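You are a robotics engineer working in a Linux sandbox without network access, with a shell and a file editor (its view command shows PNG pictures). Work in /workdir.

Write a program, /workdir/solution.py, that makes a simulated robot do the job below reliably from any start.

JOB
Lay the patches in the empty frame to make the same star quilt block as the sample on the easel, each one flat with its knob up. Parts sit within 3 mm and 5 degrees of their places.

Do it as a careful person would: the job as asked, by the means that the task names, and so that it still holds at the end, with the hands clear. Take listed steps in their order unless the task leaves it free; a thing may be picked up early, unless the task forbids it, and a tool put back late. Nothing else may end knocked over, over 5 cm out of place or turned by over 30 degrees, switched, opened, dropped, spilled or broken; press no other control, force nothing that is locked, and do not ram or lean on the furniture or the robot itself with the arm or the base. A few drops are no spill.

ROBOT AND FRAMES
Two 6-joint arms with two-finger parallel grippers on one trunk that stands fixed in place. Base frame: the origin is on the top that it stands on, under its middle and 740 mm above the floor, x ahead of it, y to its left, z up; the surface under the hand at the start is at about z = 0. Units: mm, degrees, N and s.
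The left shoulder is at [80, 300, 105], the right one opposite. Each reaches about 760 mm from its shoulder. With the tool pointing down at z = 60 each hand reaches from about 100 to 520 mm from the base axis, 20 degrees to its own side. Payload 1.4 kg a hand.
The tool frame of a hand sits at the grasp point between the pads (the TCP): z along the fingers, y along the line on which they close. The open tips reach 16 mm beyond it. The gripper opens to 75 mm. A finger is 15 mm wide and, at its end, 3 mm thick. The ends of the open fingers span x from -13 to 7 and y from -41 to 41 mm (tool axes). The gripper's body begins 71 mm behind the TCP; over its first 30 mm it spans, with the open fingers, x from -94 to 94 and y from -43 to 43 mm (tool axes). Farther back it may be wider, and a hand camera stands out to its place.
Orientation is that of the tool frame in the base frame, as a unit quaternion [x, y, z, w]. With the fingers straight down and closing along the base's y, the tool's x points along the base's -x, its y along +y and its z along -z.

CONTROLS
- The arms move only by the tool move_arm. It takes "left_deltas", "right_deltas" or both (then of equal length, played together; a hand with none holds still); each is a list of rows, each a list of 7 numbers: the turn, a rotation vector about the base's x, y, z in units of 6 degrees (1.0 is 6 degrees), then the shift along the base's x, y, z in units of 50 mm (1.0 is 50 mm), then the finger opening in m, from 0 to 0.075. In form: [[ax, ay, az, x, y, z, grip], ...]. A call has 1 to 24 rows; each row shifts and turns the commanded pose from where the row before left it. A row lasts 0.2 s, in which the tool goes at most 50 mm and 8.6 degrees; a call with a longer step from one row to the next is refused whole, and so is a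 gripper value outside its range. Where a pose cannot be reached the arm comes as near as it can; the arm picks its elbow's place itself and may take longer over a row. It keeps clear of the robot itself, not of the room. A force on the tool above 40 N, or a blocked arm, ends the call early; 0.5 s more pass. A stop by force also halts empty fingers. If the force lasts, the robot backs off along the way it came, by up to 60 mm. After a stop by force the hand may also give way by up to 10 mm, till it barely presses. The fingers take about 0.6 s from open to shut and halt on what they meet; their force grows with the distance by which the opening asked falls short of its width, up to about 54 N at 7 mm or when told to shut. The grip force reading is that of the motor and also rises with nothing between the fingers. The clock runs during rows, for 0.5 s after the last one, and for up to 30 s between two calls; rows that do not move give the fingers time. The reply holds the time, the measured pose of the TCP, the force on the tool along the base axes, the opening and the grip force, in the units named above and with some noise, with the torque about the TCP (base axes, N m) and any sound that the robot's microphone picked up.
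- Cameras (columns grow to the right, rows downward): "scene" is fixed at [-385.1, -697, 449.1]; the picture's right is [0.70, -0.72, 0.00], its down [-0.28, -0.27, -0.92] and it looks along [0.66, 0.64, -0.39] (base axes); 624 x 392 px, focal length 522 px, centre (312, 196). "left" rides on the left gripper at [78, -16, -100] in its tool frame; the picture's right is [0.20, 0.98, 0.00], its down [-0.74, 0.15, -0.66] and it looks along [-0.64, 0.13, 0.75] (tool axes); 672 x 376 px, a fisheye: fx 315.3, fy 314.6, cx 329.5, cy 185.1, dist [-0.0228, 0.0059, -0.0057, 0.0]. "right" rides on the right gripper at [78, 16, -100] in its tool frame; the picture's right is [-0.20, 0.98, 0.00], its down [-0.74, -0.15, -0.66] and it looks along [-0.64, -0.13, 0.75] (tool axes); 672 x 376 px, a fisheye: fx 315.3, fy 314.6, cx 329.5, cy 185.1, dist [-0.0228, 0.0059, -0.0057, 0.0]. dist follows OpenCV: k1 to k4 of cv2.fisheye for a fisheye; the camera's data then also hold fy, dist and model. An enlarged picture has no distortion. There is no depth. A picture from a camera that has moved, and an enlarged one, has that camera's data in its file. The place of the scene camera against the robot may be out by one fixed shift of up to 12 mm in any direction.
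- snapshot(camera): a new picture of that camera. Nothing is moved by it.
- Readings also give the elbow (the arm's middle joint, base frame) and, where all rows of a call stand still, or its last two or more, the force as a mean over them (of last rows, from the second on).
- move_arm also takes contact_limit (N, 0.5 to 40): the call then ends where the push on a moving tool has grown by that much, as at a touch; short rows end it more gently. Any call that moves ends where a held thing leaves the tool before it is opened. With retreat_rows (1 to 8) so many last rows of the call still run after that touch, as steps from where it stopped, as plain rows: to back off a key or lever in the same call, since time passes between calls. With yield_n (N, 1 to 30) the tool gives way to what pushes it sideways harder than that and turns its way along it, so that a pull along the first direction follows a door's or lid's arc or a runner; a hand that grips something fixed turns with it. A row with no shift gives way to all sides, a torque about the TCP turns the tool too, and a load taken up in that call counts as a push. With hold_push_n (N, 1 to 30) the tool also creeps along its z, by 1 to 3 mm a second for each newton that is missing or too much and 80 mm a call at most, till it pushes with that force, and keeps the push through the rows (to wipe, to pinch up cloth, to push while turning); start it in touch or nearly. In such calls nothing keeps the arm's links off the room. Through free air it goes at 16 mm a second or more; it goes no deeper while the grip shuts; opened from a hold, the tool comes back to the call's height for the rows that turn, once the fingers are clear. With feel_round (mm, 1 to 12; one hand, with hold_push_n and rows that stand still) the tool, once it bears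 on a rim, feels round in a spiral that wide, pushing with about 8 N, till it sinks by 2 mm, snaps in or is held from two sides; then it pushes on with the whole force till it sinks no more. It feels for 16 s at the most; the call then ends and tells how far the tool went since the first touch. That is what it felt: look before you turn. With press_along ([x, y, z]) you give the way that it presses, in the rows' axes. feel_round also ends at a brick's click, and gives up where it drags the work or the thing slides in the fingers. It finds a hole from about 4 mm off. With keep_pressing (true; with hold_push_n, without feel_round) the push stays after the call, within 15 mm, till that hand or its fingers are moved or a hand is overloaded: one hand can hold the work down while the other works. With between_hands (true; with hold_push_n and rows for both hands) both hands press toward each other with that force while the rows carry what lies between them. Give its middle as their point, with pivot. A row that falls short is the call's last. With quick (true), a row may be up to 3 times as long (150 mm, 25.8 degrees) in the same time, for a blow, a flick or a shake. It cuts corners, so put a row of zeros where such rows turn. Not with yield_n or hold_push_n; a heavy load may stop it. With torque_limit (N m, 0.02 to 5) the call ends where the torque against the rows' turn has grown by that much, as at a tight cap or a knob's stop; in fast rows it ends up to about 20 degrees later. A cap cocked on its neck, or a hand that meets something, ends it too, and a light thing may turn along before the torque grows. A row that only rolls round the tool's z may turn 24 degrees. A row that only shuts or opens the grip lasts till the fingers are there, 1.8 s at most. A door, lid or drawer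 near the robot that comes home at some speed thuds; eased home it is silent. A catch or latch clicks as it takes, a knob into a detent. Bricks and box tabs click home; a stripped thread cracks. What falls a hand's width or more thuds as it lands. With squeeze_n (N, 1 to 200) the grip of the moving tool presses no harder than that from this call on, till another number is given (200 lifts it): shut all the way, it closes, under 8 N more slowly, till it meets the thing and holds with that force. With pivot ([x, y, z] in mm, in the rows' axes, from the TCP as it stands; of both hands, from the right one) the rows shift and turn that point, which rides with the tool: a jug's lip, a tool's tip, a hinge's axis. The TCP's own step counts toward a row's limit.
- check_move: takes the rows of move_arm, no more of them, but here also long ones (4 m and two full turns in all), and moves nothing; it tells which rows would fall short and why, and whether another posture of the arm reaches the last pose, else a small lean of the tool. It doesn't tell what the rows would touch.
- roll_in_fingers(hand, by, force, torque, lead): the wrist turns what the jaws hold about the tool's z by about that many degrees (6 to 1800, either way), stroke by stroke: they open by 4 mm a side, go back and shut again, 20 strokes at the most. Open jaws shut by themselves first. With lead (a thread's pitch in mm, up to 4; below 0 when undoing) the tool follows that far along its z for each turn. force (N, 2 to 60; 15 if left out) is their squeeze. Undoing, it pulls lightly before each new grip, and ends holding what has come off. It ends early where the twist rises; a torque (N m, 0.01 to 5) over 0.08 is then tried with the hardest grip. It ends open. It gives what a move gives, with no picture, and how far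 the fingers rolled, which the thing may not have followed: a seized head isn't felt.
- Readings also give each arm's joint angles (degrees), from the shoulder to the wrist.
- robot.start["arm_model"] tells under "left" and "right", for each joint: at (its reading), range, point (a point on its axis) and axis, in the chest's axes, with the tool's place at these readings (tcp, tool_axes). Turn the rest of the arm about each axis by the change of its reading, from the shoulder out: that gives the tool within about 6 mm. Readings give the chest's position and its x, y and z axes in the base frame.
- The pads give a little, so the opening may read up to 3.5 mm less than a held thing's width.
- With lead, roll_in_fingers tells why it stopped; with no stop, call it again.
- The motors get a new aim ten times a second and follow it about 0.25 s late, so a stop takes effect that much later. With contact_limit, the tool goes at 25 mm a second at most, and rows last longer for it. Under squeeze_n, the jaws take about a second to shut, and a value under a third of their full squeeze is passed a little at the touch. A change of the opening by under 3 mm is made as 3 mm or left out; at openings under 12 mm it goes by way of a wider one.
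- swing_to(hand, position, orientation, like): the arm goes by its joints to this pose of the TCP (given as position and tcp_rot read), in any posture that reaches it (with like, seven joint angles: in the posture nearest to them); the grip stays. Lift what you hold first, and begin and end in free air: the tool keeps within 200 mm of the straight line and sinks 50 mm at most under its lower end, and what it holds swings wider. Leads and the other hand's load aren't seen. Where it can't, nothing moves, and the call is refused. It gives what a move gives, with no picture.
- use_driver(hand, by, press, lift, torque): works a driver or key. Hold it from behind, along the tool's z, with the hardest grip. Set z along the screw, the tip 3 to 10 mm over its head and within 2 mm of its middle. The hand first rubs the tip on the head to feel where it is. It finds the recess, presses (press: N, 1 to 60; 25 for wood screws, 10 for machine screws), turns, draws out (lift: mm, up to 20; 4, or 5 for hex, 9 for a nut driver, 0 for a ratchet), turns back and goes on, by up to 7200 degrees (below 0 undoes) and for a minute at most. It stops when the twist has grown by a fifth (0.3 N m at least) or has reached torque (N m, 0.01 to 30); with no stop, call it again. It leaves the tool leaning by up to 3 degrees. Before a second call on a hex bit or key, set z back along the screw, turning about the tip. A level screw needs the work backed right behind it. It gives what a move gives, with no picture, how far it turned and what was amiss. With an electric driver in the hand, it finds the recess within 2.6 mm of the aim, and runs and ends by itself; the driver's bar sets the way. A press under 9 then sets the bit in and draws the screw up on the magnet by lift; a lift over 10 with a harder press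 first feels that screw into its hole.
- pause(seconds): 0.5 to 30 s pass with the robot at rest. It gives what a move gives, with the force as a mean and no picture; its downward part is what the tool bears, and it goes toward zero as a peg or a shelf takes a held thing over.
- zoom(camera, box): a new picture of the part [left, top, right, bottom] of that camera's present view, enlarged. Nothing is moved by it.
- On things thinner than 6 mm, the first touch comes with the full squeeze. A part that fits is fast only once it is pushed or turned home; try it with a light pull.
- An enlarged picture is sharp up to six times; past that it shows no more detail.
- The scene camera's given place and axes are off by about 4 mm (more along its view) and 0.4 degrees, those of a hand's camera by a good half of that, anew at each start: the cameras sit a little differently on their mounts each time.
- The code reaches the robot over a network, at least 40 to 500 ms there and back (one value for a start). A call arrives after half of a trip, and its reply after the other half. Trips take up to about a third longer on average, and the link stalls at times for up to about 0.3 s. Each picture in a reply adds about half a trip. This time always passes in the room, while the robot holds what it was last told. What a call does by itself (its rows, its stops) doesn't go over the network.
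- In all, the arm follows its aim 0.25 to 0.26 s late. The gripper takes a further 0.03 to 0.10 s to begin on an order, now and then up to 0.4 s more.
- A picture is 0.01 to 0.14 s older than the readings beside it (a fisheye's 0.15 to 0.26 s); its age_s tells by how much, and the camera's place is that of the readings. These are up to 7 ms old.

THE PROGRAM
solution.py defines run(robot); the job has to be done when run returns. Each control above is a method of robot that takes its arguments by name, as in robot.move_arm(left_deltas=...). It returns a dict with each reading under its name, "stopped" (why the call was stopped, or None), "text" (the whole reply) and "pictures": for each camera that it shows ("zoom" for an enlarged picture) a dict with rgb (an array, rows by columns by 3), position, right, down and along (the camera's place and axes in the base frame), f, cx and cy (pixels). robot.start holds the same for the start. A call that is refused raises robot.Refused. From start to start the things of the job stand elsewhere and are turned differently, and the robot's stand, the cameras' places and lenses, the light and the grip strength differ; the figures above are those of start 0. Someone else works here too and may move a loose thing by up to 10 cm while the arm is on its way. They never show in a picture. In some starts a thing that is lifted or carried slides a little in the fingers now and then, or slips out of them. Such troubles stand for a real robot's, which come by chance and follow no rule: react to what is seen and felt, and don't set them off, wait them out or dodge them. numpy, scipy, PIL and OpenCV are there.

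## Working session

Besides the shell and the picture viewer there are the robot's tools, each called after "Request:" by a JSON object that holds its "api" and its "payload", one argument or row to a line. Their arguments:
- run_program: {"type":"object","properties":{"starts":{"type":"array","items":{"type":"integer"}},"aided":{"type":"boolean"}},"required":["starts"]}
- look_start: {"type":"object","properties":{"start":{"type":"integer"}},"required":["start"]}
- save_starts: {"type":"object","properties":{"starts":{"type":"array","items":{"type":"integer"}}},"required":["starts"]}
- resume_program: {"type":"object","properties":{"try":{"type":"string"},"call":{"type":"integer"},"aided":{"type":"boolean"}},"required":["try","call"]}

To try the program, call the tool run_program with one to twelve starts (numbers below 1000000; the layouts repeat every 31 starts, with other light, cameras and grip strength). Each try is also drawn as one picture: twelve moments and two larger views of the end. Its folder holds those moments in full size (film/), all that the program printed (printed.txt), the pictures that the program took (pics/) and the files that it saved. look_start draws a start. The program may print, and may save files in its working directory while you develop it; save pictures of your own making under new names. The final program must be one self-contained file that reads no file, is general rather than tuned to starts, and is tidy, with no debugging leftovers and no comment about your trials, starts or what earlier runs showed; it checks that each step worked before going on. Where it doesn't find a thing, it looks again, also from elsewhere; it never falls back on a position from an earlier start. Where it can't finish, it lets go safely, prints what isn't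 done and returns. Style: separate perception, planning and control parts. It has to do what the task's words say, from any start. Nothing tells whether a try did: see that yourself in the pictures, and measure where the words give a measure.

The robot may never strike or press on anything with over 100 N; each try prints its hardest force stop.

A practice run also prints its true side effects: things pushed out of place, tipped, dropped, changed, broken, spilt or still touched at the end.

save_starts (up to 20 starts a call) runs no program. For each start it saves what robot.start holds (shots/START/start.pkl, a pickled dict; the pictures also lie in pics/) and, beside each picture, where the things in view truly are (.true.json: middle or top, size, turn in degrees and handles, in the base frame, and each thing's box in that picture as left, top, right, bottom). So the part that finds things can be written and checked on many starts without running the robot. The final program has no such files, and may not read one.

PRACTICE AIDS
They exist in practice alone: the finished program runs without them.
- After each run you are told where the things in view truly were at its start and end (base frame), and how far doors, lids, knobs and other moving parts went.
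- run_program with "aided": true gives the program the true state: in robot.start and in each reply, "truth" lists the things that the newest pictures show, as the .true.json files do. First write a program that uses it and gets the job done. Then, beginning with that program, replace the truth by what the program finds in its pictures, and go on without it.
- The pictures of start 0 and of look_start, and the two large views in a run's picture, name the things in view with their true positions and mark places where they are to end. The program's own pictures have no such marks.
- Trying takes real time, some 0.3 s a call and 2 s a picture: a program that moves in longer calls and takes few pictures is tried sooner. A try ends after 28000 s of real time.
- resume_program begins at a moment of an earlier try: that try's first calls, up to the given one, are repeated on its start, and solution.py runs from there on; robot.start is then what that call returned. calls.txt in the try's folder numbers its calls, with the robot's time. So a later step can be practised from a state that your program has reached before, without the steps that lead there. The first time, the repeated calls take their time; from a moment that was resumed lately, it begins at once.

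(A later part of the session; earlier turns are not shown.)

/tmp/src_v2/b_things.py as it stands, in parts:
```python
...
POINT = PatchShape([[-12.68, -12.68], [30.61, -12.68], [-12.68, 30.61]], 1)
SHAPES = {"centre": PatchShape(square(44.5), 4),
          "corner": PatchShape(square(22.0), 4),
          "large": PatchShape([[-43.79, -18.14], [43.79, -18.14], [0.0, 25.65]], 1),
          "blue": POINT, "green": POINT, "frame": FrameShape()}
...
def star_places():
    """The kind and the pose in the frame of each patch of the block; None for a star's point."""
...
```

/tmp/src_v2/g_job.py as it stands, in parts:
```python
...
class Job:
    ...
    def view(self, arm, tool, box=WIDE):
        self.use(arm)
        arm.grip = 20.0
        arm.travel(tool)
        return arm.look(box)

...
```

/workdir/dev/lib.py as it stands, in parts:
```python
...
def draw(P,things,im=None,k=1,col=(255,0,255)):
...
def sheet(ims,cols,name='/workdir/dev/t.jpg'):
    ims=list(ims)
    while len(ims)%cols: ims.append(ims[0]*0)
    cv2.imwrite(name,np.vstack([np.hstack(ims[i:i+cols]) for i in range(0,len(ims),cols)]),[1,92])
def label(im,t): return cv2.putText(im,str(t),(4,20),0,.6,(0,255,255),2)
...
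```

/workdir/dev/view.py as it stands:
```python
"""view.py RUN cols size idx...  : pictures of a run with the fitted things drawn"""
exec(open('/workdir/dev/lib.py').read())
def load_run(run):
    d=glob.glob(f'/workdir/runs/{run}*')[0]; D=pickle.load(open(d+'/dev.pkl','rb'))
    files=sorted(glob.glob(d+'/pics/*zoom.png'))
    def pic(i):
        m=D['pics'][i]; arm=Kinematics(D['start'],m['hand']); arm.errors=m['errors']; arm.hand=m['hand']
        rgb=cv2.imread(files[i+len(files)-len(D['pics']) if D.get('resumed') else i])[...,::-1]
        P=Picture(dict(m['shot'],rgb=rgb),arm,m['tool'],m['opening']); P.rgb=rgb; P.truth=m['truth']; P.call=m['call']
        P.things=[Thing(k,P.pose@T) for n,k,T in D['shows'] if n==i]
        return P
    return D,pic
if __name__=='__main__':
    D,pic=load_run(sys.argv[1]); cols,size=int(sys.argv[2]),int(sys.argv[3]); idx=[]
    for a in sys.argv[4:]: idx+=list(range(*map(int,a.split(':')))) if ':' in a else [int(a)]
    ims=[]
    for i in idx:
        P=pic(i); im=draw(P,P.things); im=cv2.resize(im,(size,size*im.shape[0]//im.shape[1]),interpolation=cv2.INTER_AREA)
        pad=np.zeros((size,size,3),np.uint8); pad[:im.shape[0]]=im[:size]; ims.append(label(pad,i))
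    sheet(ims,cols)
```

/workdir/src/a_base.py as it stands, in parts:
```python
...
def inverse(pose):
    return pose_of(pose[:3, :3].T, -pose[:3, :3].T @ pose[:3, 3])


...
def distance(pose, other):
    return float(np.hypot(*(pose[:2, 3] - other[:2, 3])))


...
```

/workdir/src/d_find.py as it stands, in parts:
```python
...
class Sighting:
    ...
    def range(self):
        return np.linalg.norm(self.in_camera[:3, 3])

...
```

View /workdir/runs/019_start13/film.png

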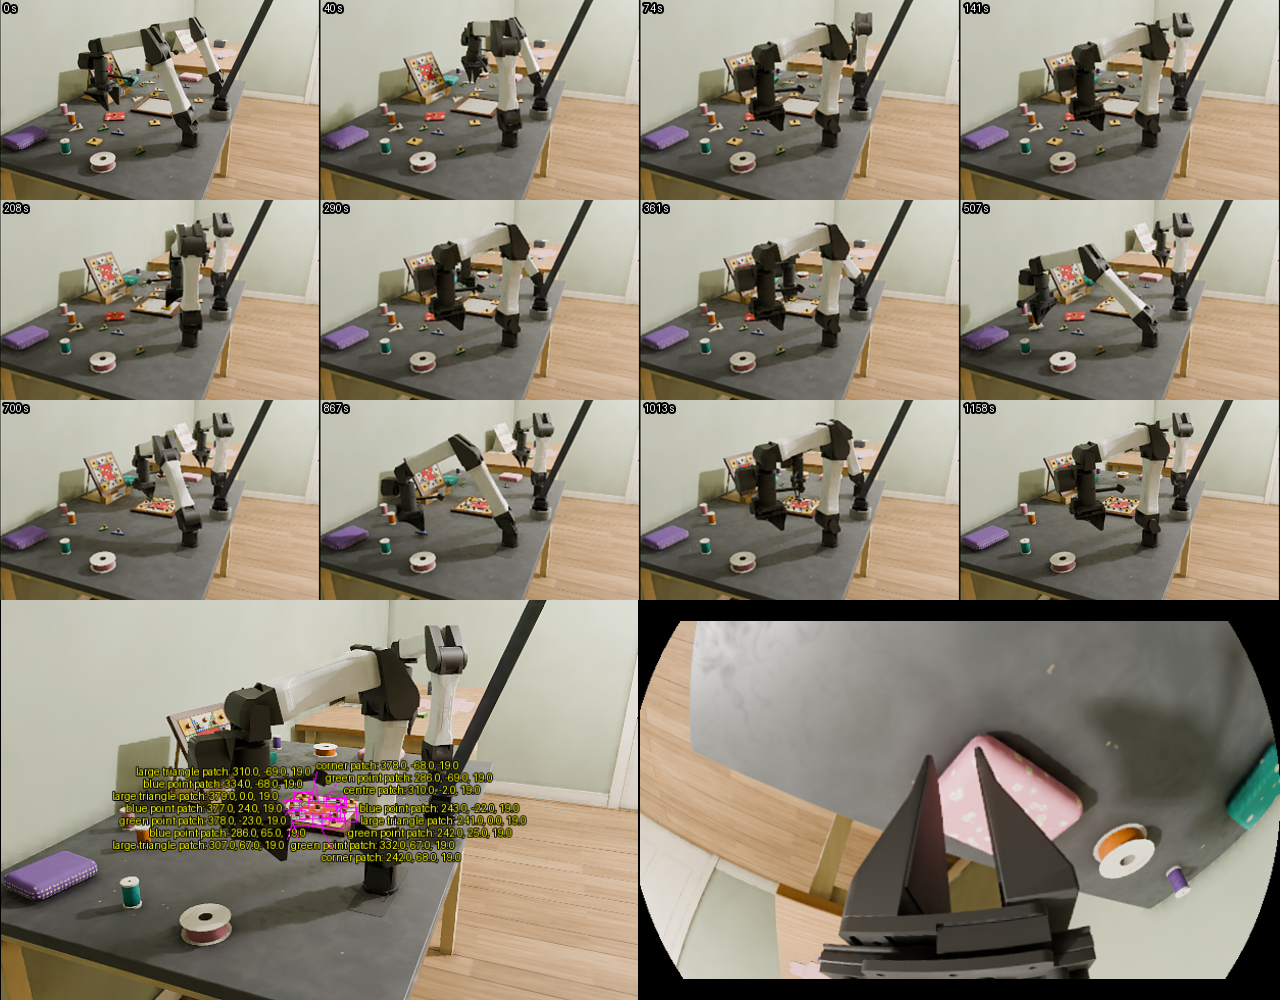

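```bash
cd /workdir && grep "inspect\|BLOCK" runs/019_start13/notes.txt | cut -c18-200; python3 dev/sum.py 019_start13 2 | cut -c1-200; python3 dev/view.py 019_start4 3 600 25 28 43 52 53 67
```

```text
inspect centre [ 0.5 -1.4] (([0.1 0.  0.1] 0.99) ([ 0.1  0.1 -0. ] 1.00) ([-0.  -0.1  0.1] 0.99) ([ 0.1 -0.   0.1] 1.00))
inspect corner [1.3 0.8] (([-0.1 -0.1 -0.1] 1.00) ([-0.1 -0.1 -0.3] 0.67) ([-0.2 -0.  -0.2] 1.00) ([ 0.   0.  -0.2] 0.95))
inspect large [ 1.1 -0.3] (([-0.   0.1  0.1] 0.87) ([-0.  -0.   0.1] 0.94) ([0.1 0.1 0. ] 0.98) ([-0.1 -0.1  0.1] 0.83))
inspect green [1.1 0.1] (([-0.1  1.  -0.4] 0.83) ([0.4 0.2 0.2] 0.98) ([ 0.4  0.3 -0.4] 0.99) ([0.4 0.5 0.1] 0.79))
inspect blue [0.  0.5] (([ 2.1 -1.2  0.3] 0.54) ([1.9 0.8 1. ] 0.75) ([1.2 1.4 0.5] 0.65) ([-0.5 -0.4 -0.1] 0.55))
inspect corner [-0.7  0.9] (([-0.  0.  0.] 1.00) ([0.  0.3 0.2] 0.99) ([-0.1  0.1 -0. ] 1.00) ([ 0.   0.1 -0. ] 1.00))
inspect large [-2.5 -0.5] (([ 0.2  0.1 -0.2] 0.98) ([-0.1  0.2 -0.2] 0.83) ([ 0.1  0.1 -0.1] 0.96) ([ 0.2  0.  -0.2] 0.98))
inspect green [-0.1 -0.1] (([-0.4  0.   0.3] 0.86) ([-0.5  0.1  0.2] 0.76) ([-0.4  0.1  0.2] 0.93) ([-0.5 -0.1  0.3] 0.88))
inspect blue [-1.2 -2.3] (([ 0.7  0.  -0.7] 0.78) ([-0.7  1.   1.2] 0.42) ([-1.2  0.3  0.4] 0.82) ([ 0.5  0.1 -0.8] 0.71))
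inspect corner [-0.7 -0.9] (([ 0.1 -0.1 -0.1] 1.00) ([ 0.   0.  -0.1] 1.00) ([-0.1 -0.   0. ] 1.00))
inspect large [-0.6  0.5] (([-0.2 -0.1  0. ] 0.99) ([-0.3  0.1 -0. ] 0.99) ([-0.3  0.   0.1] 0.92) ([-0.2 -0.   0. ] 0.99))
inspect green [-1.3  1.1] (([ 0.1  0.1 -0.5] 0.83) ([-0.4  0.9 -0.3] 0.85) ([ 0.1  1.4 -0.4] 0.76) ([-0.   0.2 -0.5] 0.79))
inspect blue [0.  0.9] (([ 0.3 -1.8  0.3] 0.69) ([-0.3 -0.3  0.1] 0.85) ([-0.8  1.3 -0. ] 0.88) ([0.  0.1 0.2] 0.96))
inspect corner [ 0.9 -0.5] (([0.2 0.1 0. ] 0.85) ([ 0.1 -0.  -0.1] 1.00) ([-0.  -0.   0.1] 1.00) ([0.2 0.1 0. ] 1.00))
inspect large [ 0.2 -0.9] (([-0.  -0.1 -0.1] 0.93) ([ 0.  -0.  -0.1] 0.99) ([ 0.1 -0.1  0. ] 0.96) ([ 0. -0.  0.] 0.98))
inspect green [-0.8 -2.5] (([ 1.2  0.1 -0. ] 0.64) ([0.  0.7 0.3] 0.96) ([1.7 0.1 0.5] 0.83) ([0.1 0.6 0.3] 0.84))
inspect blue [ 0.7 -1. ] (([-1.3 -0.8 -0.4] 0.52) ([ 0.1 -0.5 -0.2] 0.67) ([ 1.3 -1.2  0.3] 0.64) ([ 1.6 -0.1  0.7] 0.58))
BLOCK ([ 0.6 -1.4] [1.2 0.8] [ 1.1 -0.3] [1.5 0.4] [1.2 1.3] [-0.7  1. ] [-2.4 -0.4] [-0.5 -0.1] [-0.9 -2.2] [-0.7 -0.9] [-0.8  0.5] [-1.3  1.3] [0.  0.9] [ 1.  -0.5] [ 0.2 -0.9] [-0.
== 019_start13
chart 17 [306.7   2.5]
sample p20  ([649.8 -52.8 133.8] [-0.9  0.1  0.5] gbgbgbgb)
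45/p20 corL -0° (252,191)>(68,68): pk2 h d(0.2,0.1,-0.0) L(0.0,-0.0,0.2°)
62/p26 corL -0° (405,432)>(-68,68): pk1 h d(0.8,-0.2,0.6) L(0.7,-0.3,0.2°)
81/p32 corL -0° (140,-156)>(-68,-68): pk3 h h d(0.4,0.0,0.6) L(0.6,0.0,0.1°)
105/p39 corR -0° (400,-154)>(68,-68): pk2 h d(0.2,0.5,-0.0) L(0.1,0.5,0.5°)
126/p45 larR -0° (414,-245)>(71,0): pk1 h h d(1.0,0.7,4.5) h d(0.2,-0.5,0.6) L(-0.2,-0.2,-0.1°)
159/p54 larR -0° (467,-59)>(-71,0): pk2 h d(0.8,-1.5,0.9) h d(0.6,0.1,0.8) L(0.3,0.4,0.1°)
186/p62 larR -0° (520,-368)>(-0,-71): pk4 h d(-1.3,0.1,0.9) h d(-0.0,-0.2,0.8) L(0.4,0.1,-0.2°)!0.78
211/p70 larL -0° (536,359)>(0,71): pk2 h h d(-1.6,0.0,1.1) h h d(-0.8,-0.1,0.9) L(-0.5,-0.2,-0.3°)
246/p80 cenL -0° (454,192)>(0,0): pk2 h h h d(0.8,-0.8,0.0) h d(-0.7,1.1,0.5) h d(0.0,-1.8,0.0) h h h d(0.4,-0.0,-0.0) L(-0.0,-0.0,-0.3°)
302/p96 greL -0° (211,428)>(58,-32): pk2 h h h d(0.9,0.1,0.0)
330/p104 greL -0° (433,315)>(32,58): pk2 h h h d(-0.5,-0.4,0.8)
357/p112 bluL -0° (356,330)>(58,32): pk1!0.0 TROUBLE@360/p113 the blue patch is not where it was S
364/p114 bluL -0° (143,-41)>(58,32): pk1 h h h d(-1.9,0.3,8.2) h h h d(-0.7,0.3,0.8)
404/p126 bluL -0° (410,365)>(-32,58): pk2 h h d(-0.1,-0.4,0.4)
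425/p133 bluR -0° (243,-154)>(-58,-32): pk2 h h d(0.5,1.0,1.3)
452/p140 greR -0° (344,-342)>(-58,32): pk2 h d(-0.5,0.5,-0.1)
469/p146 bluR -0° (277,-374)>(32,-58): pk2 h d(-0.0,0.2,1.1)
488/p152 greR -0° (535,-295)>(-32,-58): pk4 h d(0.6,0.9,8.3) h h d(-0.4,-1.4,0.9)
block p165 n=17 worst 2.5
moves 18 last [538 p165 1158s] send ri
```

View /workdir/dev/t.jpg

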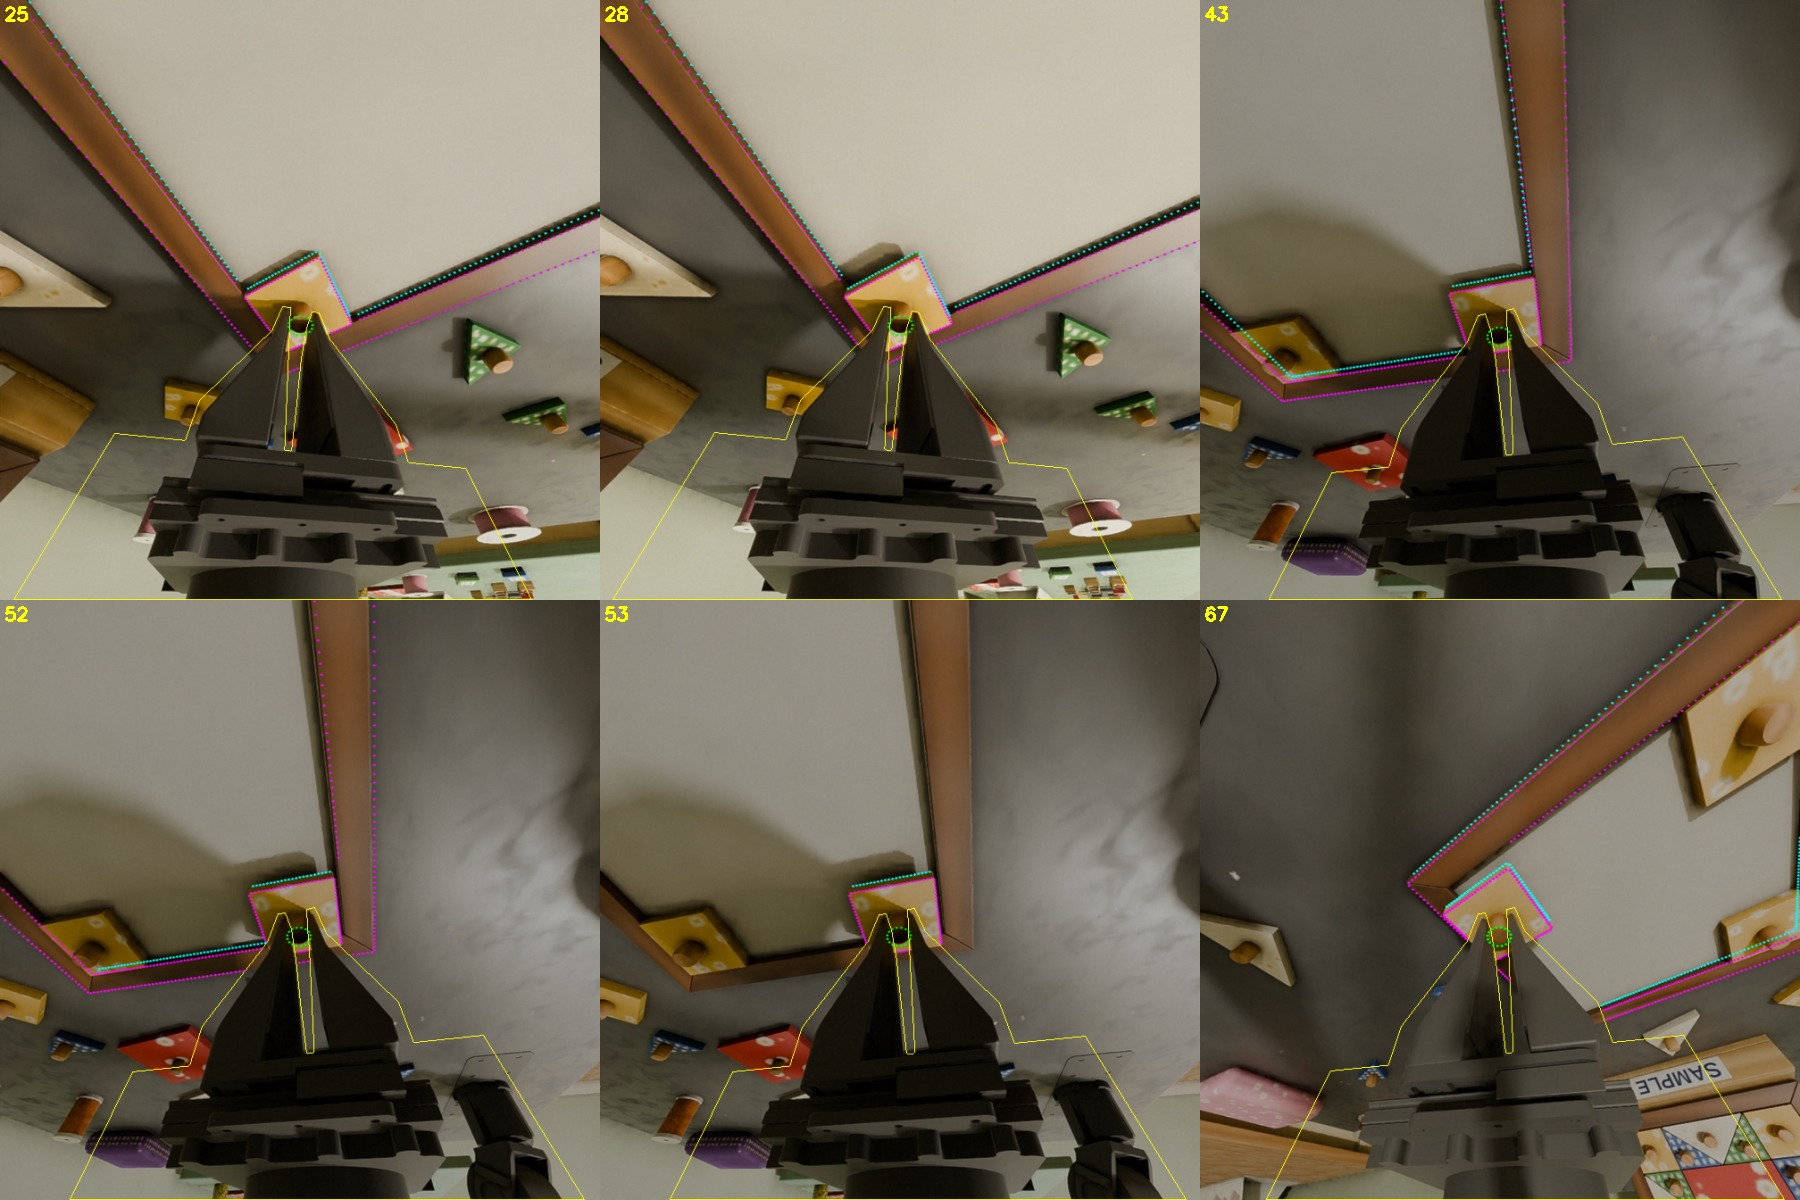

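```bash
cd /workdir && cat > dev/t22.py <<'EOF'
import sys; A=sys.argv[1:]; sys.argv=['x']; exec(open('/workdir/dev/view.py').read().split("if __name__")[0])
D,pic=load_run(A[0]); ims=[]
for a in A[1:]:
    i,x,y=map(int,a.split(',')); P=pic(i); im=draw(P,[t for t in P.things if t.kind=='frame'][:1],k=4)
    ims.append(label(cv2.getRectSubPix(im,(600,450),(x*4*672/600,y*4*672/600)),i))
sheet(ims,3)
EOF
python3 dev/t22.py 019_start4 25,480,260 25,150,170 43,340,120 43,130,370 52,340,120 67,400,100; grep "frame" runs/019_start4/notes.txt | head -34 | cut -c1-80
```

```text
[55 p23 151s] frame ([-0.4 -1.  -0.5 -0.5 -0.3 -0.5] 0.91 0.36)
[58 p24 154s] frame ([-0.3 -0.7 -0.1 -0.6 -0.4 -0.5] 0.92 0.33)
[60 p25 157s] frame ([ 0.2 -0.5  0.7 -0.7 -0.4 -0.4] 0.93 0.32)
[64 p26 162s] frame ([-0.2 -0.6  0.7 -0.8 -0.4 -0.4] 0.93 0.33)
[66 p27 166s] frame ([ 0.2 -0.4  1.3 -0.9 -0.5 -0.3] 0.93 0.32)
[70 p28 170s] frame ([-0.5 -0.7  1.2 -1.  -0.5 -0.4] 0.94 0.34)
[72 p29 174s] frame ([-0.1 -0.4  1.8 -1.1 -0.5 -0.3] 0.94 0.32)
[77 p30 181s] frame ([-1.2 -1.1  1.3 -1.2 -0.5 -0.5] 0.95 0.33)
[81 p31 186s] frame ([-1.2 -1.2  1.6 -1.2 -0.5 -0.5] 0.95 0.33)
[83 p32 189s] frame ([-0.9 -1.   1.9 -1.2 -0.6 -0.5] 0.95 0.32)
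[87 p33 194s] frame ([-1.3 -1.1  1.8 -1.3 -0.5 -0.5] 0.95 0.33)
[89 p34 198s] frame ([-0.9 -0.8  2.1 -1.3 -0.6 -0.4] 0.95 0.32)
[92 p35 201s] frame ([-1.1 -1.   1.8 -1.3 -0.6 -0.5] 0.91 0.42)
[104 p38 227s] frame ([-0.3  2.6  0.5 -0.1  0.  -0.1] 0.95 0.38)
[108 p39 233s] frame ([ 0.3  2.2  0.8 -0.2  0.1 -0.3] 0.89 0.37)
[110 p40 234s] frame ([ 0.4  1.7  0.8 -0.2  0.1 -0.3] 0.90 0.38)
[112 p41 238s] frame ([ 0.2  2.6  0.3 -0.1  0.2 -0.4] 0.96 0.33)
[115 p42 241s] frame ([ 0.3  2.1  0.5 -0.1  0.1 -0.4] 0.92 0.38)
[117 p43 244s] frame ([ 0.1  2.6  0.3 -0.1  0.2 -0.4] 0.97 0.33)
[120 p44 248s] frame ([ 0.1  1.9  0.8 -0.2  0.1 -0.4] 0.89 0.38)
[123 p45 251s] frame ([-0.2  2.8  0.8 -0.3  0.1 -0.1] 0.92 0.38)
[126 p46 254s] frame ([-0.3  3.   1.1 -0.2  0.  -0.2] 0.91 0.38)
[128 p47 258s] frame ([-0.4  2.9  0.4 -0.2  0.2 -0.3] 0.96 0.33)
[132 p48 263s] frame ([ 0.5  2.   0.6 -0.2  0.1 -0.4] 0.92 0.37)
[136 p49 268s] frame ([ 0.4  2.2  1.1 -0.2  0.  -0.3] 0.90 0.38)
[138 p50 272s] frame ([ 0.1  2.5  0.6 -0.2  0.2 -0.4] 0.97 0.33)
[144 p51 280s] frame ([ 0.4  2.3  0.4 -0.3  0.1 -0.3] 0.90 0.37)
[146 p52 282s] frame ([ 1.2  2.9 -1.2 -0.3  0.3 -0.3] 0.68 0.38)
[149 p53 285s] frame ([ 0.3  2.  -3.3 -0.6  0.7 -0.2] 0.13 0.41)
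[149 p53 285s] TROUBLE the frame is not where it was
[168 p57 329s] frame ([-0.9  0.6  3.6 -0.8  0.4  0.2] 0.88 0.60)
[171 p58 332s] frame ([-0.8 -0.1  4.4 -0.8  0.4  0.2] 0.86 0.56)
[173 p59 334s] frame ([-1.1 -0.2  4.6 -0.8  0.4  0.2] 0.87 0.57)
[175 p60 336s] frame ([-1.1 -0.1  4.6 -0.9  0.4  0.2] 0.86 0.56)
```

View /workdir/dev/t.jpg

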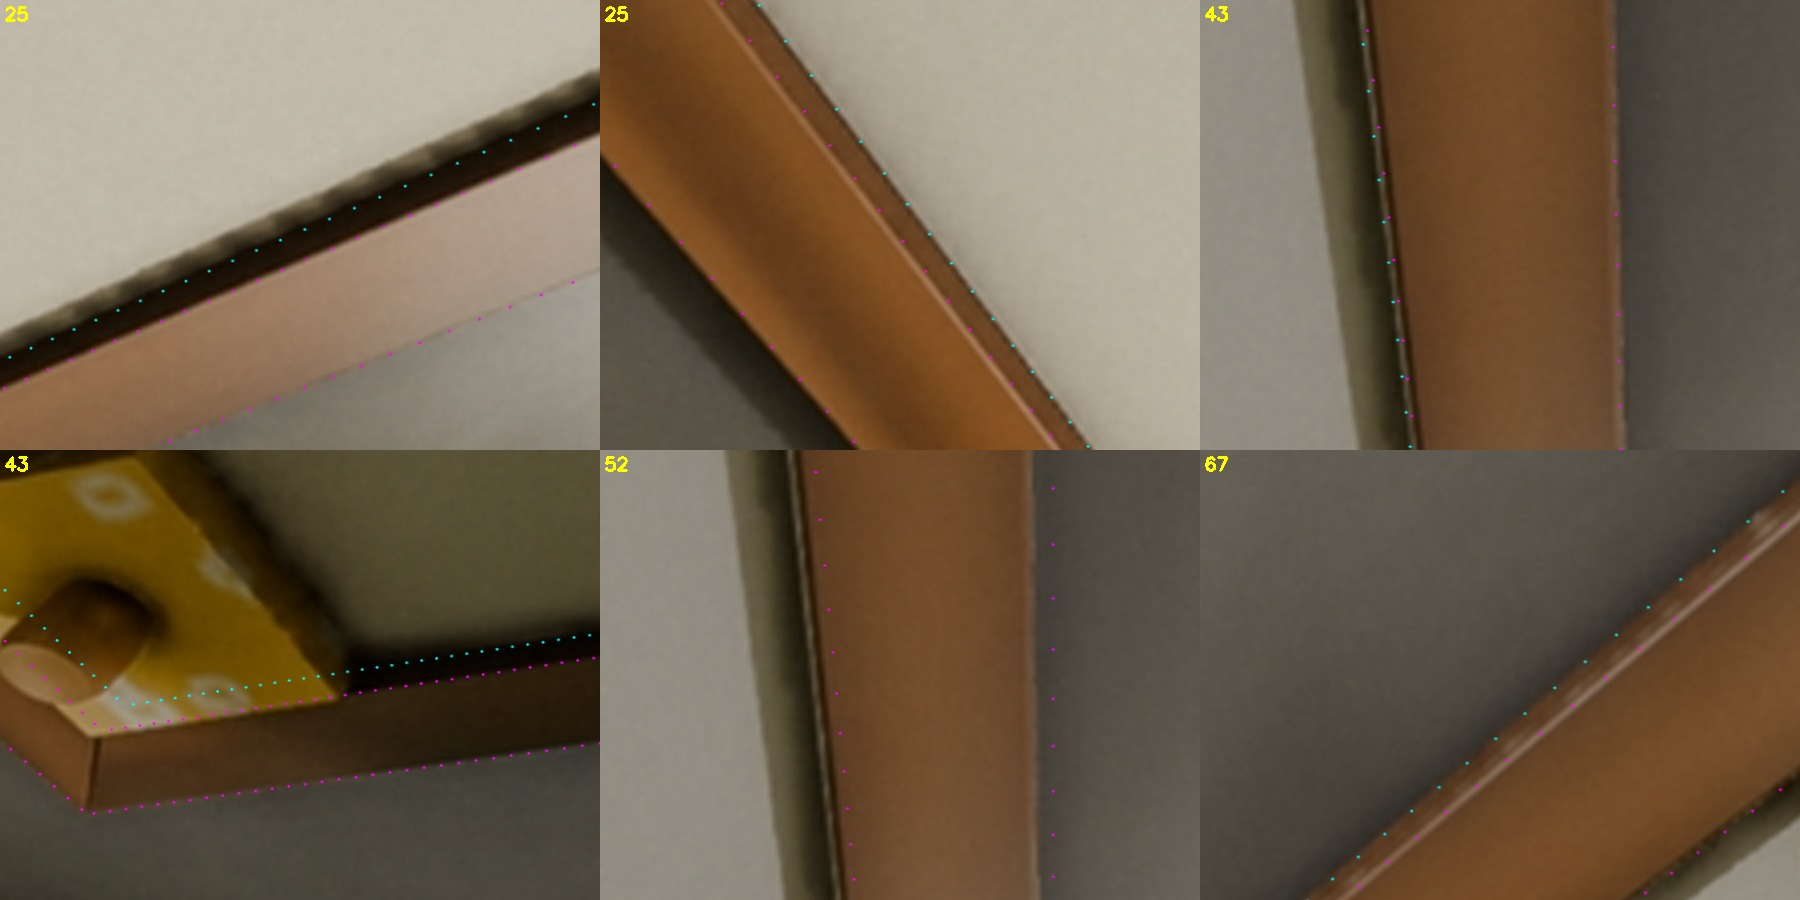

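```bash
cd /workdir && cat > dev/hist.py <<'EOF'
"""hist.py RUNGLOB: shifts of laid bright patches between post-release pictures"""
import sys,re; A=sys.argv[1:]; sys.argv=['x']; exec(open('/workdir/dev/lib.py').read())
for d in sorted(glob.glob(f'/workdir/runs/{A[0]}*')):
    D=pickle.load(open(d+'/dev.pkl','rb')); L=open(d+'/notes.txt').read(); by={}; last={}
    mv=[(int(m[1]),m[2]) for m in re.finditer(r'p(\d+) \d+s\] MOVE (\w+)',L)]
    for n,k,T in D['shows']: by.setdefault(n,[]).append((k,T))
    out=[]
    for n,S in by.items():
        if S[0][0]!='frame': continue
        for k,T in S[1:]:
            if k=='frame' or SHAPES[k] is POINT: continue
            R=inverse(S[0][1])@T; i=min(range(17),key=lambda i:distance(star_places()[i][1],R)); e=R[:2,3]-star_places()[i][1][:2,3]
            if i in last and np.linalg.norm(e-last[i][1])>float(A[1]): out.append(f'p{last[i][0]}-{n}[{[x for p,x in mv if p<n][-1][:2]}] {k[:2]}{star_places()[i][1][:2,3].round().astype(int).tolist()} {last[i][1].round(1)}>{e.round(1)}')
            last[i]=n,e
    print(d[14:],*out,sep='\n   ')
EOF
python3 dev/hist.py 019 0.9
```

```text
019_start1
   p85-93[gr] la[71, 0] [1.  0.9]>[ 1.1 -0.2]
   p93-100[gr] la[71, 0] [ 1.1 -0.2]>[1.  0.7]
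019_start13
   p104-112[gr] ce[0, 0] [0.1 0.2]>[ 0.1 -1.7]
   p104-112[gr] la[0, 71] [-0.4  0.4]>[-2.4 -0.7]
019_start21
019_start22
019_start25
019_start4
019_start6
019_start8
```

```bash
cd /workdir; wc -l src/*.py; cat src/a_base.py src/b_things.py
```

```text
  221 src/a_base.py
  123 src/b_things.py
  325 src/c_see.py
  300 src/d_find.py
  205 src/e_plan.py
  126 src/f_control.py
  388 src/g_job.py
 1688 total
"""Lay the quilt patches in the empty frame so that they match the sample on the easel.

The hand cameras survey the table, which also calibrates both arms. Each patch is then taken by
its knob, measured in the hand, lined up with its place by sight and lowered. The outer ring goes
in first, against the frame's walls, which leaves the widest gap for the centre.

Parts: geometry, perception, planning, control, the job. Lengths are in mm; poses are 4 x 4.
"""
import itertools
from collections import Counter
from contextlib import suppress
from dataclasses import dataclass

import cv2
import numpy as np
from scipy.spatial.transform import Rotation

# ======================================================================================
# Geometry
# ======================================================================================

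DEG = np.pi / 180
HANDS = ("left", "right")
TOOL_DOWN = np.diag([-1.0, 1.0, -1.0])


def rot(vector):
    return cv2.Rodrigues(np.asarray(vector, float))[0]


def rot_vector(matrix):
    return Rotation.from_matrix(matrix).as_rotvec()


def pose_of(turn=None, place=(0, 0, 0)):
    pose = np.eye(4)
    if turn is not None:
        pose[:3, :3] = turn
    pose[:3, 3] = place
    return pose


def flat_pose(x, y, yaw, z=0.0):
    return pose_of(rot([0, 0, yaw]), (x, y, z))


def inverse(pose):
    return pose_of(pose[:3, :3].T, -pose[:3, :3].T @ pose[:3, 3])


def apply(pose, points):
    return np.asarray(points, float) @ pose[:3, :3].T + pose[:3, 3]


def shifted(pose, by):
    return pose_of(pose[:3, :3], pose[:3, 3] + by)


def raised(pose, by):
    return shifted(pose, (0, 0, by))


def nudged(pose, step):
    """The pose shifted by step[:3] and turned about its own origin by step[3:] (outer axes)."""
    return pose_of(rot(step[3:]) @ pose[:3, :3], pose[:3, 3] + step[:3])


def difference(pose, other):
    """The step that nudges other onto pose."""
    return np.r_[pose[:3, 3] - other[:3, 3], rot_vector(pose[:3, :3] @ other[:3, :3].T)]


def wrap(angle, period=2 * np.pi):
    return (angle + period / 2) % period - period / 2


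def yaw_of(pose):
    return np.arctan2(pose[1, 0] - pose[0, 1], pose[0, 0] + pose[1, 1])


def tilt_of(pose):
    return np.arccos(np.clip(pose[2, 2], -1, 1))


def levelled(pose, z):
    return flat_pose(pose[0, 3], pose[1, 3], yaw_of(pose), z)


def distance(pose, other):
    return float(np.hypot(*(pose[:2, 3] - other[:2, 3])))


def tool_turn(yaw, lean=0.0):
    """Fingers down, camera looking along yaw, fingertips swung that way by lean."""
    return rot([0, 0, yaw]) @ rot([0, -lean, 0]) @ TOOL_DOWN


class Kinematics:
    """One arm's joints, and how the true hand differs from what its motors read."""

    JOINTS = [0, 1, 3, 4, 5, 6]
    SQUARE = np.array([0, 0, 90, 0, 90, 0]) * DEG
    # Expected size of the errors: joint zeros, sag of the pitch joints, camera shift and turn.
    ERROR_SIZES = np.r_[np.array([1, 1.5, 1.5, 2.5, 2.5, 2.5]) * DEG, [0.4 * DEG] * 4,
                        [2.0] * 3, [0.3 * DEG] * 3]

    def __init__(self, start, hand):
        model, chest = start["arm_model"][hand], np.array(start["chest position"])
        self.known = np.array(model["at"])[self.JOINTS] * DEG
        self.limits = np.array(model["range"])[self.JOINTS] * DEG
        self.points = np.array(model["point"])[self.JOINTS] + chest
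        axes = np.array(model["axis"])[self.JOINTS]
        self.axes = axes / np.linalg.norm(axes, axis=1)[:, None]
        turn = Rotation.from_matrix(np.array(model["tool_axes"]).T).as_matrix()
        self.tool = pose_of(turn, np.array(model["tcp"]) + chest)
        self.errors = np.zeros(len(self.ERROR_SIZES))

        tool, points, axes = self.chain(self.SQUARE)
        self.base = points[0, :2]
        self.signs = np.sign(axes[range(6), [2, 1, 1, 1, 2, 0]])
        wrist = np.r_[points[4, 0], points[5, 1:]]
        self.square_turn = tool[:3, :3]
        self.wrist_in_tool = apply(inverse(tool), wrist)
        self.shoulder = np.array([points[1, 0] - self.base[0], points[1, 2]])
        self.upper_arm = points[2, 2] - points[1, 2]
        self.forearm = (points[3] - points[2])[::2]
        self.wrist_link = wrist[0] - points[3, 0]

    def chain(self, joints):
        """The tool's pose, and a point on each joint's axis with that axis."""
        link, points, axes = np.eye(4), [], []
        for point, axis, angle in zip(self.points, self.axes, joints - self.known):
            points.append(apply(link, point))
            axes.append(link[:3, :3] @ axis)
            turn = rot(axis * angle)
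            link = link @ pose_of(turn, point - turn @ point)
        return link @ self.tool, np.array(points), np.array(axes)

    def solve(self, tool):
        """The joint angles for poses, elbow up; beyond reach the elbow comes out straight."""
        x, y, z = np.moveaxis(tool[..., :3, :3] @ self.wrist_in_tool + tool[..., :3, 3], -1, 0)
        x, y = x - self.base[0], y - self.base[1]
        azimuth = np.arctan2(y, x)
        m = np.moveaxis(tool[..., :3, :3] @ self.square_turn.T, (-2, -1), (0, 1))
        radial = np.cos(azimuth) * m[0] + np.sin(azimuth) * m[1]
        across = np.cos(azimuth) * m[1] - np.sin(azimuth) * m[0]
        pitch, swing = np.arctan2(-m[2, 0], radial[0]), np.arcsin(np.clip(across[0], -1, 1))
        roll = np.arctan2(-across[2], across[1])
        ahead = np.hypot(x, y) - self.wrist_link * np.cos(pitch) - self.shoulder[0]
        up = z + self.wrist_link * np.sin(pitch) - self.shoulder[1]
        first, second = self.upper_arm, np.hypot(*self.forearm)
        cosine = (ahead ** 2 + up ** 2 - first ** 2 - second ** 2) / (2 * first * second)
        bend = np.arccos(np.clip(cosine, -1, 1))
        shoulder = np.arctan2(ahead, up) - np.arctan2(second * np.sin(bend),
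                                                      first + second * np.cos(bend))
        elbow = bend - np.arctan2(*self.forearm)
        angles = np.stack([azimuth, shoulder, elbow, pitch - shoulder - elbow, swing, roll], -1)
        return self.SQUARE + self.signs * angles

    def room(self, joints):
        """How far the tightest joint is from its end, or the elbow from straight."""
        straight = joints[..., 2] - self.SQUARE[2] + np.arctan2(*self.forearm) - 15 * DEG
        ends = np.minimum(joints - self.limits[:, 0], self.limits[:, 1] - joints)
        return np.minimum(ends.min(-1), straight)

    def offsets(self, joints, errors=None):
        """True minus read joint angles: fixed zeros, and sag that grows with each load's lever."""
        errors = self.errors if errors is None else errors
        upper = joints[1]
        fore = upper + joints[2] - np.pi / 2
        hand = np.cos(fore + joints[3])
        sag = errors[6:10]
        return errors[:6] + [0, sag[0] * np.sin(upper) + sag[1] * np.cos(fore),
                             sag[2] * np.cos(fore), sag[3] * hand, 0, 0]

    def correction(self, joints, errors=None):
        """What takes a pose as read at these joint angles to the true one."""
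        true = self.chain(joints + self.offsets(joints, errors))[0]
        return true @ inverse(self.chain(joints)[0])

    def camera_pose(self, joints, read, errors=None):
        errors = self.errors if errors is None else errors
        return self.correction(joints, errors) @ read @ pose_of(rot(errors[13:]), errors[10:13])

    def joints_for(self, tool):
        """The joint readings at which the hand truly has this pose."""
        joints = self.solve(tool)
        return joints - self.offsets(joints)

    def reading_for(self, tool):
        return inverse(self.correction(self.joints_for(tool))) @ tool

    def polar(self, azimuth, radius, z, roll=0.0, lean=0.0):
        """A tool pose about the arm's own axis; angles in degrees, positive toward the other arm."""
        inward = -np.sign(self.base[1]) * DEG
        x, y = self.base + radius * np.array([np.cos(azimuth * inward), np.sin(azimuth * inward)])
        return pose_of(tool_turn((azimuth + roll) * inward, lean * DEG), (x, y, z))

    def to_polar(self, tool):
        """Azimuth, radius, height, roll about the vertical and the lean that is left."""
        out = tool[:2, 3] - self.base
        azimuth = np.arctan2(out[1], out[0])
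        turn = rot([0, 0, -azimuth]) @ tool[:3, :3] @ TOOL_DOWN
        roll = yaw_of(turn)
        lean = rot_vector(turn @ rot([0, 0, -roll]))
        return np.r_[azimuth, np.hypot(*out), tool[2, 3], roll, lean[:2]]

    def from_polar(self, values):
        azimuth, radius, z, roll = values[:4]
        turn = rot([0, 0, azimuth]) @ rot(np.r_[values[4:], 0]) @ rot([0, 0, roll]) @ TOOL_DOWN
        x, y = self.base + radius * np.array([np.cos(azimuth), np.sin(azimuth)])
        return pose_of(turn, (x, y, z))

    def eased(self, reading):
        """The pose with the least extra tilt, outward or inward, that brings it within reach."""
        out = reading[:2, 3] - self.base
        axis = np.r_[0, 0, 0, out[1], -out[0], 0] / np.hypot(*out)
        for tilt in sorted(np.arange(-20, 40, 0.5) * DEG, key=abs):
            if self.room(self.solve(nudged(reading, tilt * axis))) > 1.5 * DEG:
                return nudged(reading, tilt * axis)
        return reading

# ======================================================================================
# The things
# ======================================================================================

CELL = 45.0
THICKNESS = 8.0
KNOB_RADIUS, KNOB_TOP = 6.0, 22.0
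FLOOR, RAIL_TOP = 8.0, 14.0
INNER, OUTER = 90.5, 108.5


def square(half):
    return half * np.array([[-1.0, -1.0], [1.0, -1.0], [1.0, 1.0], [-1.0, 1.0]])


def circle(radius, count=12):
    angles = np.arange(count) * 2 * np.pi / count
    return radius * np.c_[np.cos(angles), np.sin(angles)]


def at_height(points, z):
    return np.c_[points, np.full(len(points), z)]


def sides(outline):
    """Start, end and outward normal of each side of an anticlockwise outline."""
    ends = np.roll(outline, -1, axis=0)
    along = ends - outline
    return outline, ends, along[:, ::-1] * [1, -1] / np.linalg.norm(along, axis=1)[:, None]


def outside_by(outline, points):
    """How far points lie beyond the sides of a convex outline (below zero: inside)."""
    starts, _, normals = sides(outline)
    return (points[:, :2] @ normals.T - (starts * normals).sum(1)).max(1)


def prism(outline, bottom, top):
    """An upright convex solid as half-spaces (normal, offset)."""
    starts, _, normals = sides(outline)
    walls = np.c_[normals, np.zeros(len(normals)), (starts * normals).sum(1)]
    return np.vstack([walls, [0, 0, 1, top], [0, 0, -1, -bottom]])


def grid(half, step):
    line = np.arange(-half, half + step / 2, step)
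    return np.stack(np.meshgrid(line, line), -1).reshape(-1, 2)


class PatchShape:
    """A flat piece; its origin is on its underside, under the knob."""

    def __init__(self, outline, symmetry):
        self.outline = np.array(outline, float)
        self.period = 2 * np.pi / symmetry
        self.radius = np.linalg.norm(self.outline, axis=1).max()
        self.top, self.rounding = THICKNESS, 0.5
        self.walls = [(*side, 0.0) for side in zip(*sides(self.outline))]
        self.solids = [prism(self.outline, 0.3, THICKNESS - 0.3),
                       prism(circle(KNOB_RADIUS + 1.0), THICKNESS, KNOB_TOP + 1.0)]
        self.corners = np.vstack([at_height(self.outline, 0), at_height(self.outline, THICKNESS)])
        self.knob = np.vstack([at_height(circle(KNOB_RADIUS), z) for z in (THICKNESS, KNOB_TOP)])
        points = grid(self.radius, self.radius / 14)
        self.face = at_height(points[outside_by(self.outline, points) < -2.5], THICKNESS)


class FrameShape:
    """Four rails round a floor; its origin is on the table, under its middle."""

    def __init__(self):
        self.period = np.pi / 2
        self.radius = OUTER * np.sqrt(2)
        self.top, self.rounding = RAIL_TOP, 0.6
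        self.outline = square(OUTER)
        self.walls = [(*side, 0.0) for side in zip(*sides(square(OUTER)))]
        self.walls += [(*side, FLOOR) for side in zip(*sides(square(INNER)[::-1]))]
        rail = np.array([[INNER, -OUTER], [OUTER, -OUTER], [OUTER, OUTER], [INNER, OUTER]])
        turns = [rot([0, 0, k * np.pi / 2])[:2, :2] for k in range(4)]
        self.solids = [prism(rail @ turn.T, 0.3, RAIL_TOP - 0.3) for turn in turns]
        along = np.linspace(-OUTER + 8, OUTER - 8, 45)
        across = (INNER + OUTER) / 2 + np.resize([-5, 0, 5], len(along))
        self.face = at_height(np.vstack([np.c_[across, along] @ turn.T for turn in turns]), RAIL_TOP)


POINT = PatchShape([[-12.68, -12.68], [30.61, -12.68], [-12.68, 30.61]], 1)
SHAPES = {"centre": PatchShape(square(44.5), 4),
          "corner": PatchShape(square(22.0), 4),
          "large": PatchShape([[-43.79, -18.14], [43.79, -18.14], [0.0, 25.65]], 1),
          "blue": POINT, "green": POINT, "frame": FrameShape()}
COUNTS = {"centre": 1, "corner": 4, "large": 4, "blue": 4, "green": 4}


def star_places():
    """The kind and the pose in the frame of each patch of the block; None for a star's point."""
    middle = 1.5 * CELL
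    places = [("centre", flat_pose(0, 0, 0, FLOOR))]
    for side in range(4):
        turn = flat_pose(0, 0, side * np.pi / 2, FLOOR)
        inset = 13.18
        places += [("corner", turn @ flat_pose(middle, middle, 0)),
                   ("large", turn @ flat_pose(2 * CELL - 18.64, 0, np.pi / 2)),
                   (None, turn @ flat_pose(CELL + inset, inset - CELL, 0)),
                   (None, turn @ flat_pose(CELL + inset, CELL - inset, -np.pi / 2))]
    return places


# The hand in tool axes: a finger's tip and root (y counted from its pad), and the gripper's body.
FINGER = (np.array([[8, 0, 16], [8, 4, 16], [-3, -0.5, 16], [-3, 4, 16], [-17, -0.5, 5],
                    [8, 9, -12], [8, 0, -12], [-26, -0.5, -12]]),
          np.array([[8, 6, -2], [8, 0, -2], [-20, -0.5, -2], [8, 28, -50], [8, 28, -72],
                    [8, 0, -72], [-46, -0.5, -40], [-30, 24, -60]]))
HAND_BODY = np.array([[x, y, z] for x, z in ((-30, -66), (12, -66), (12, -125)) for y in (-50, 50)])


@dataclass(eq=False)
class Thing:
    kind: str
    pose: np.ndarray

    @property
    def shape(self):
        return SHAPES[self.kind]
```

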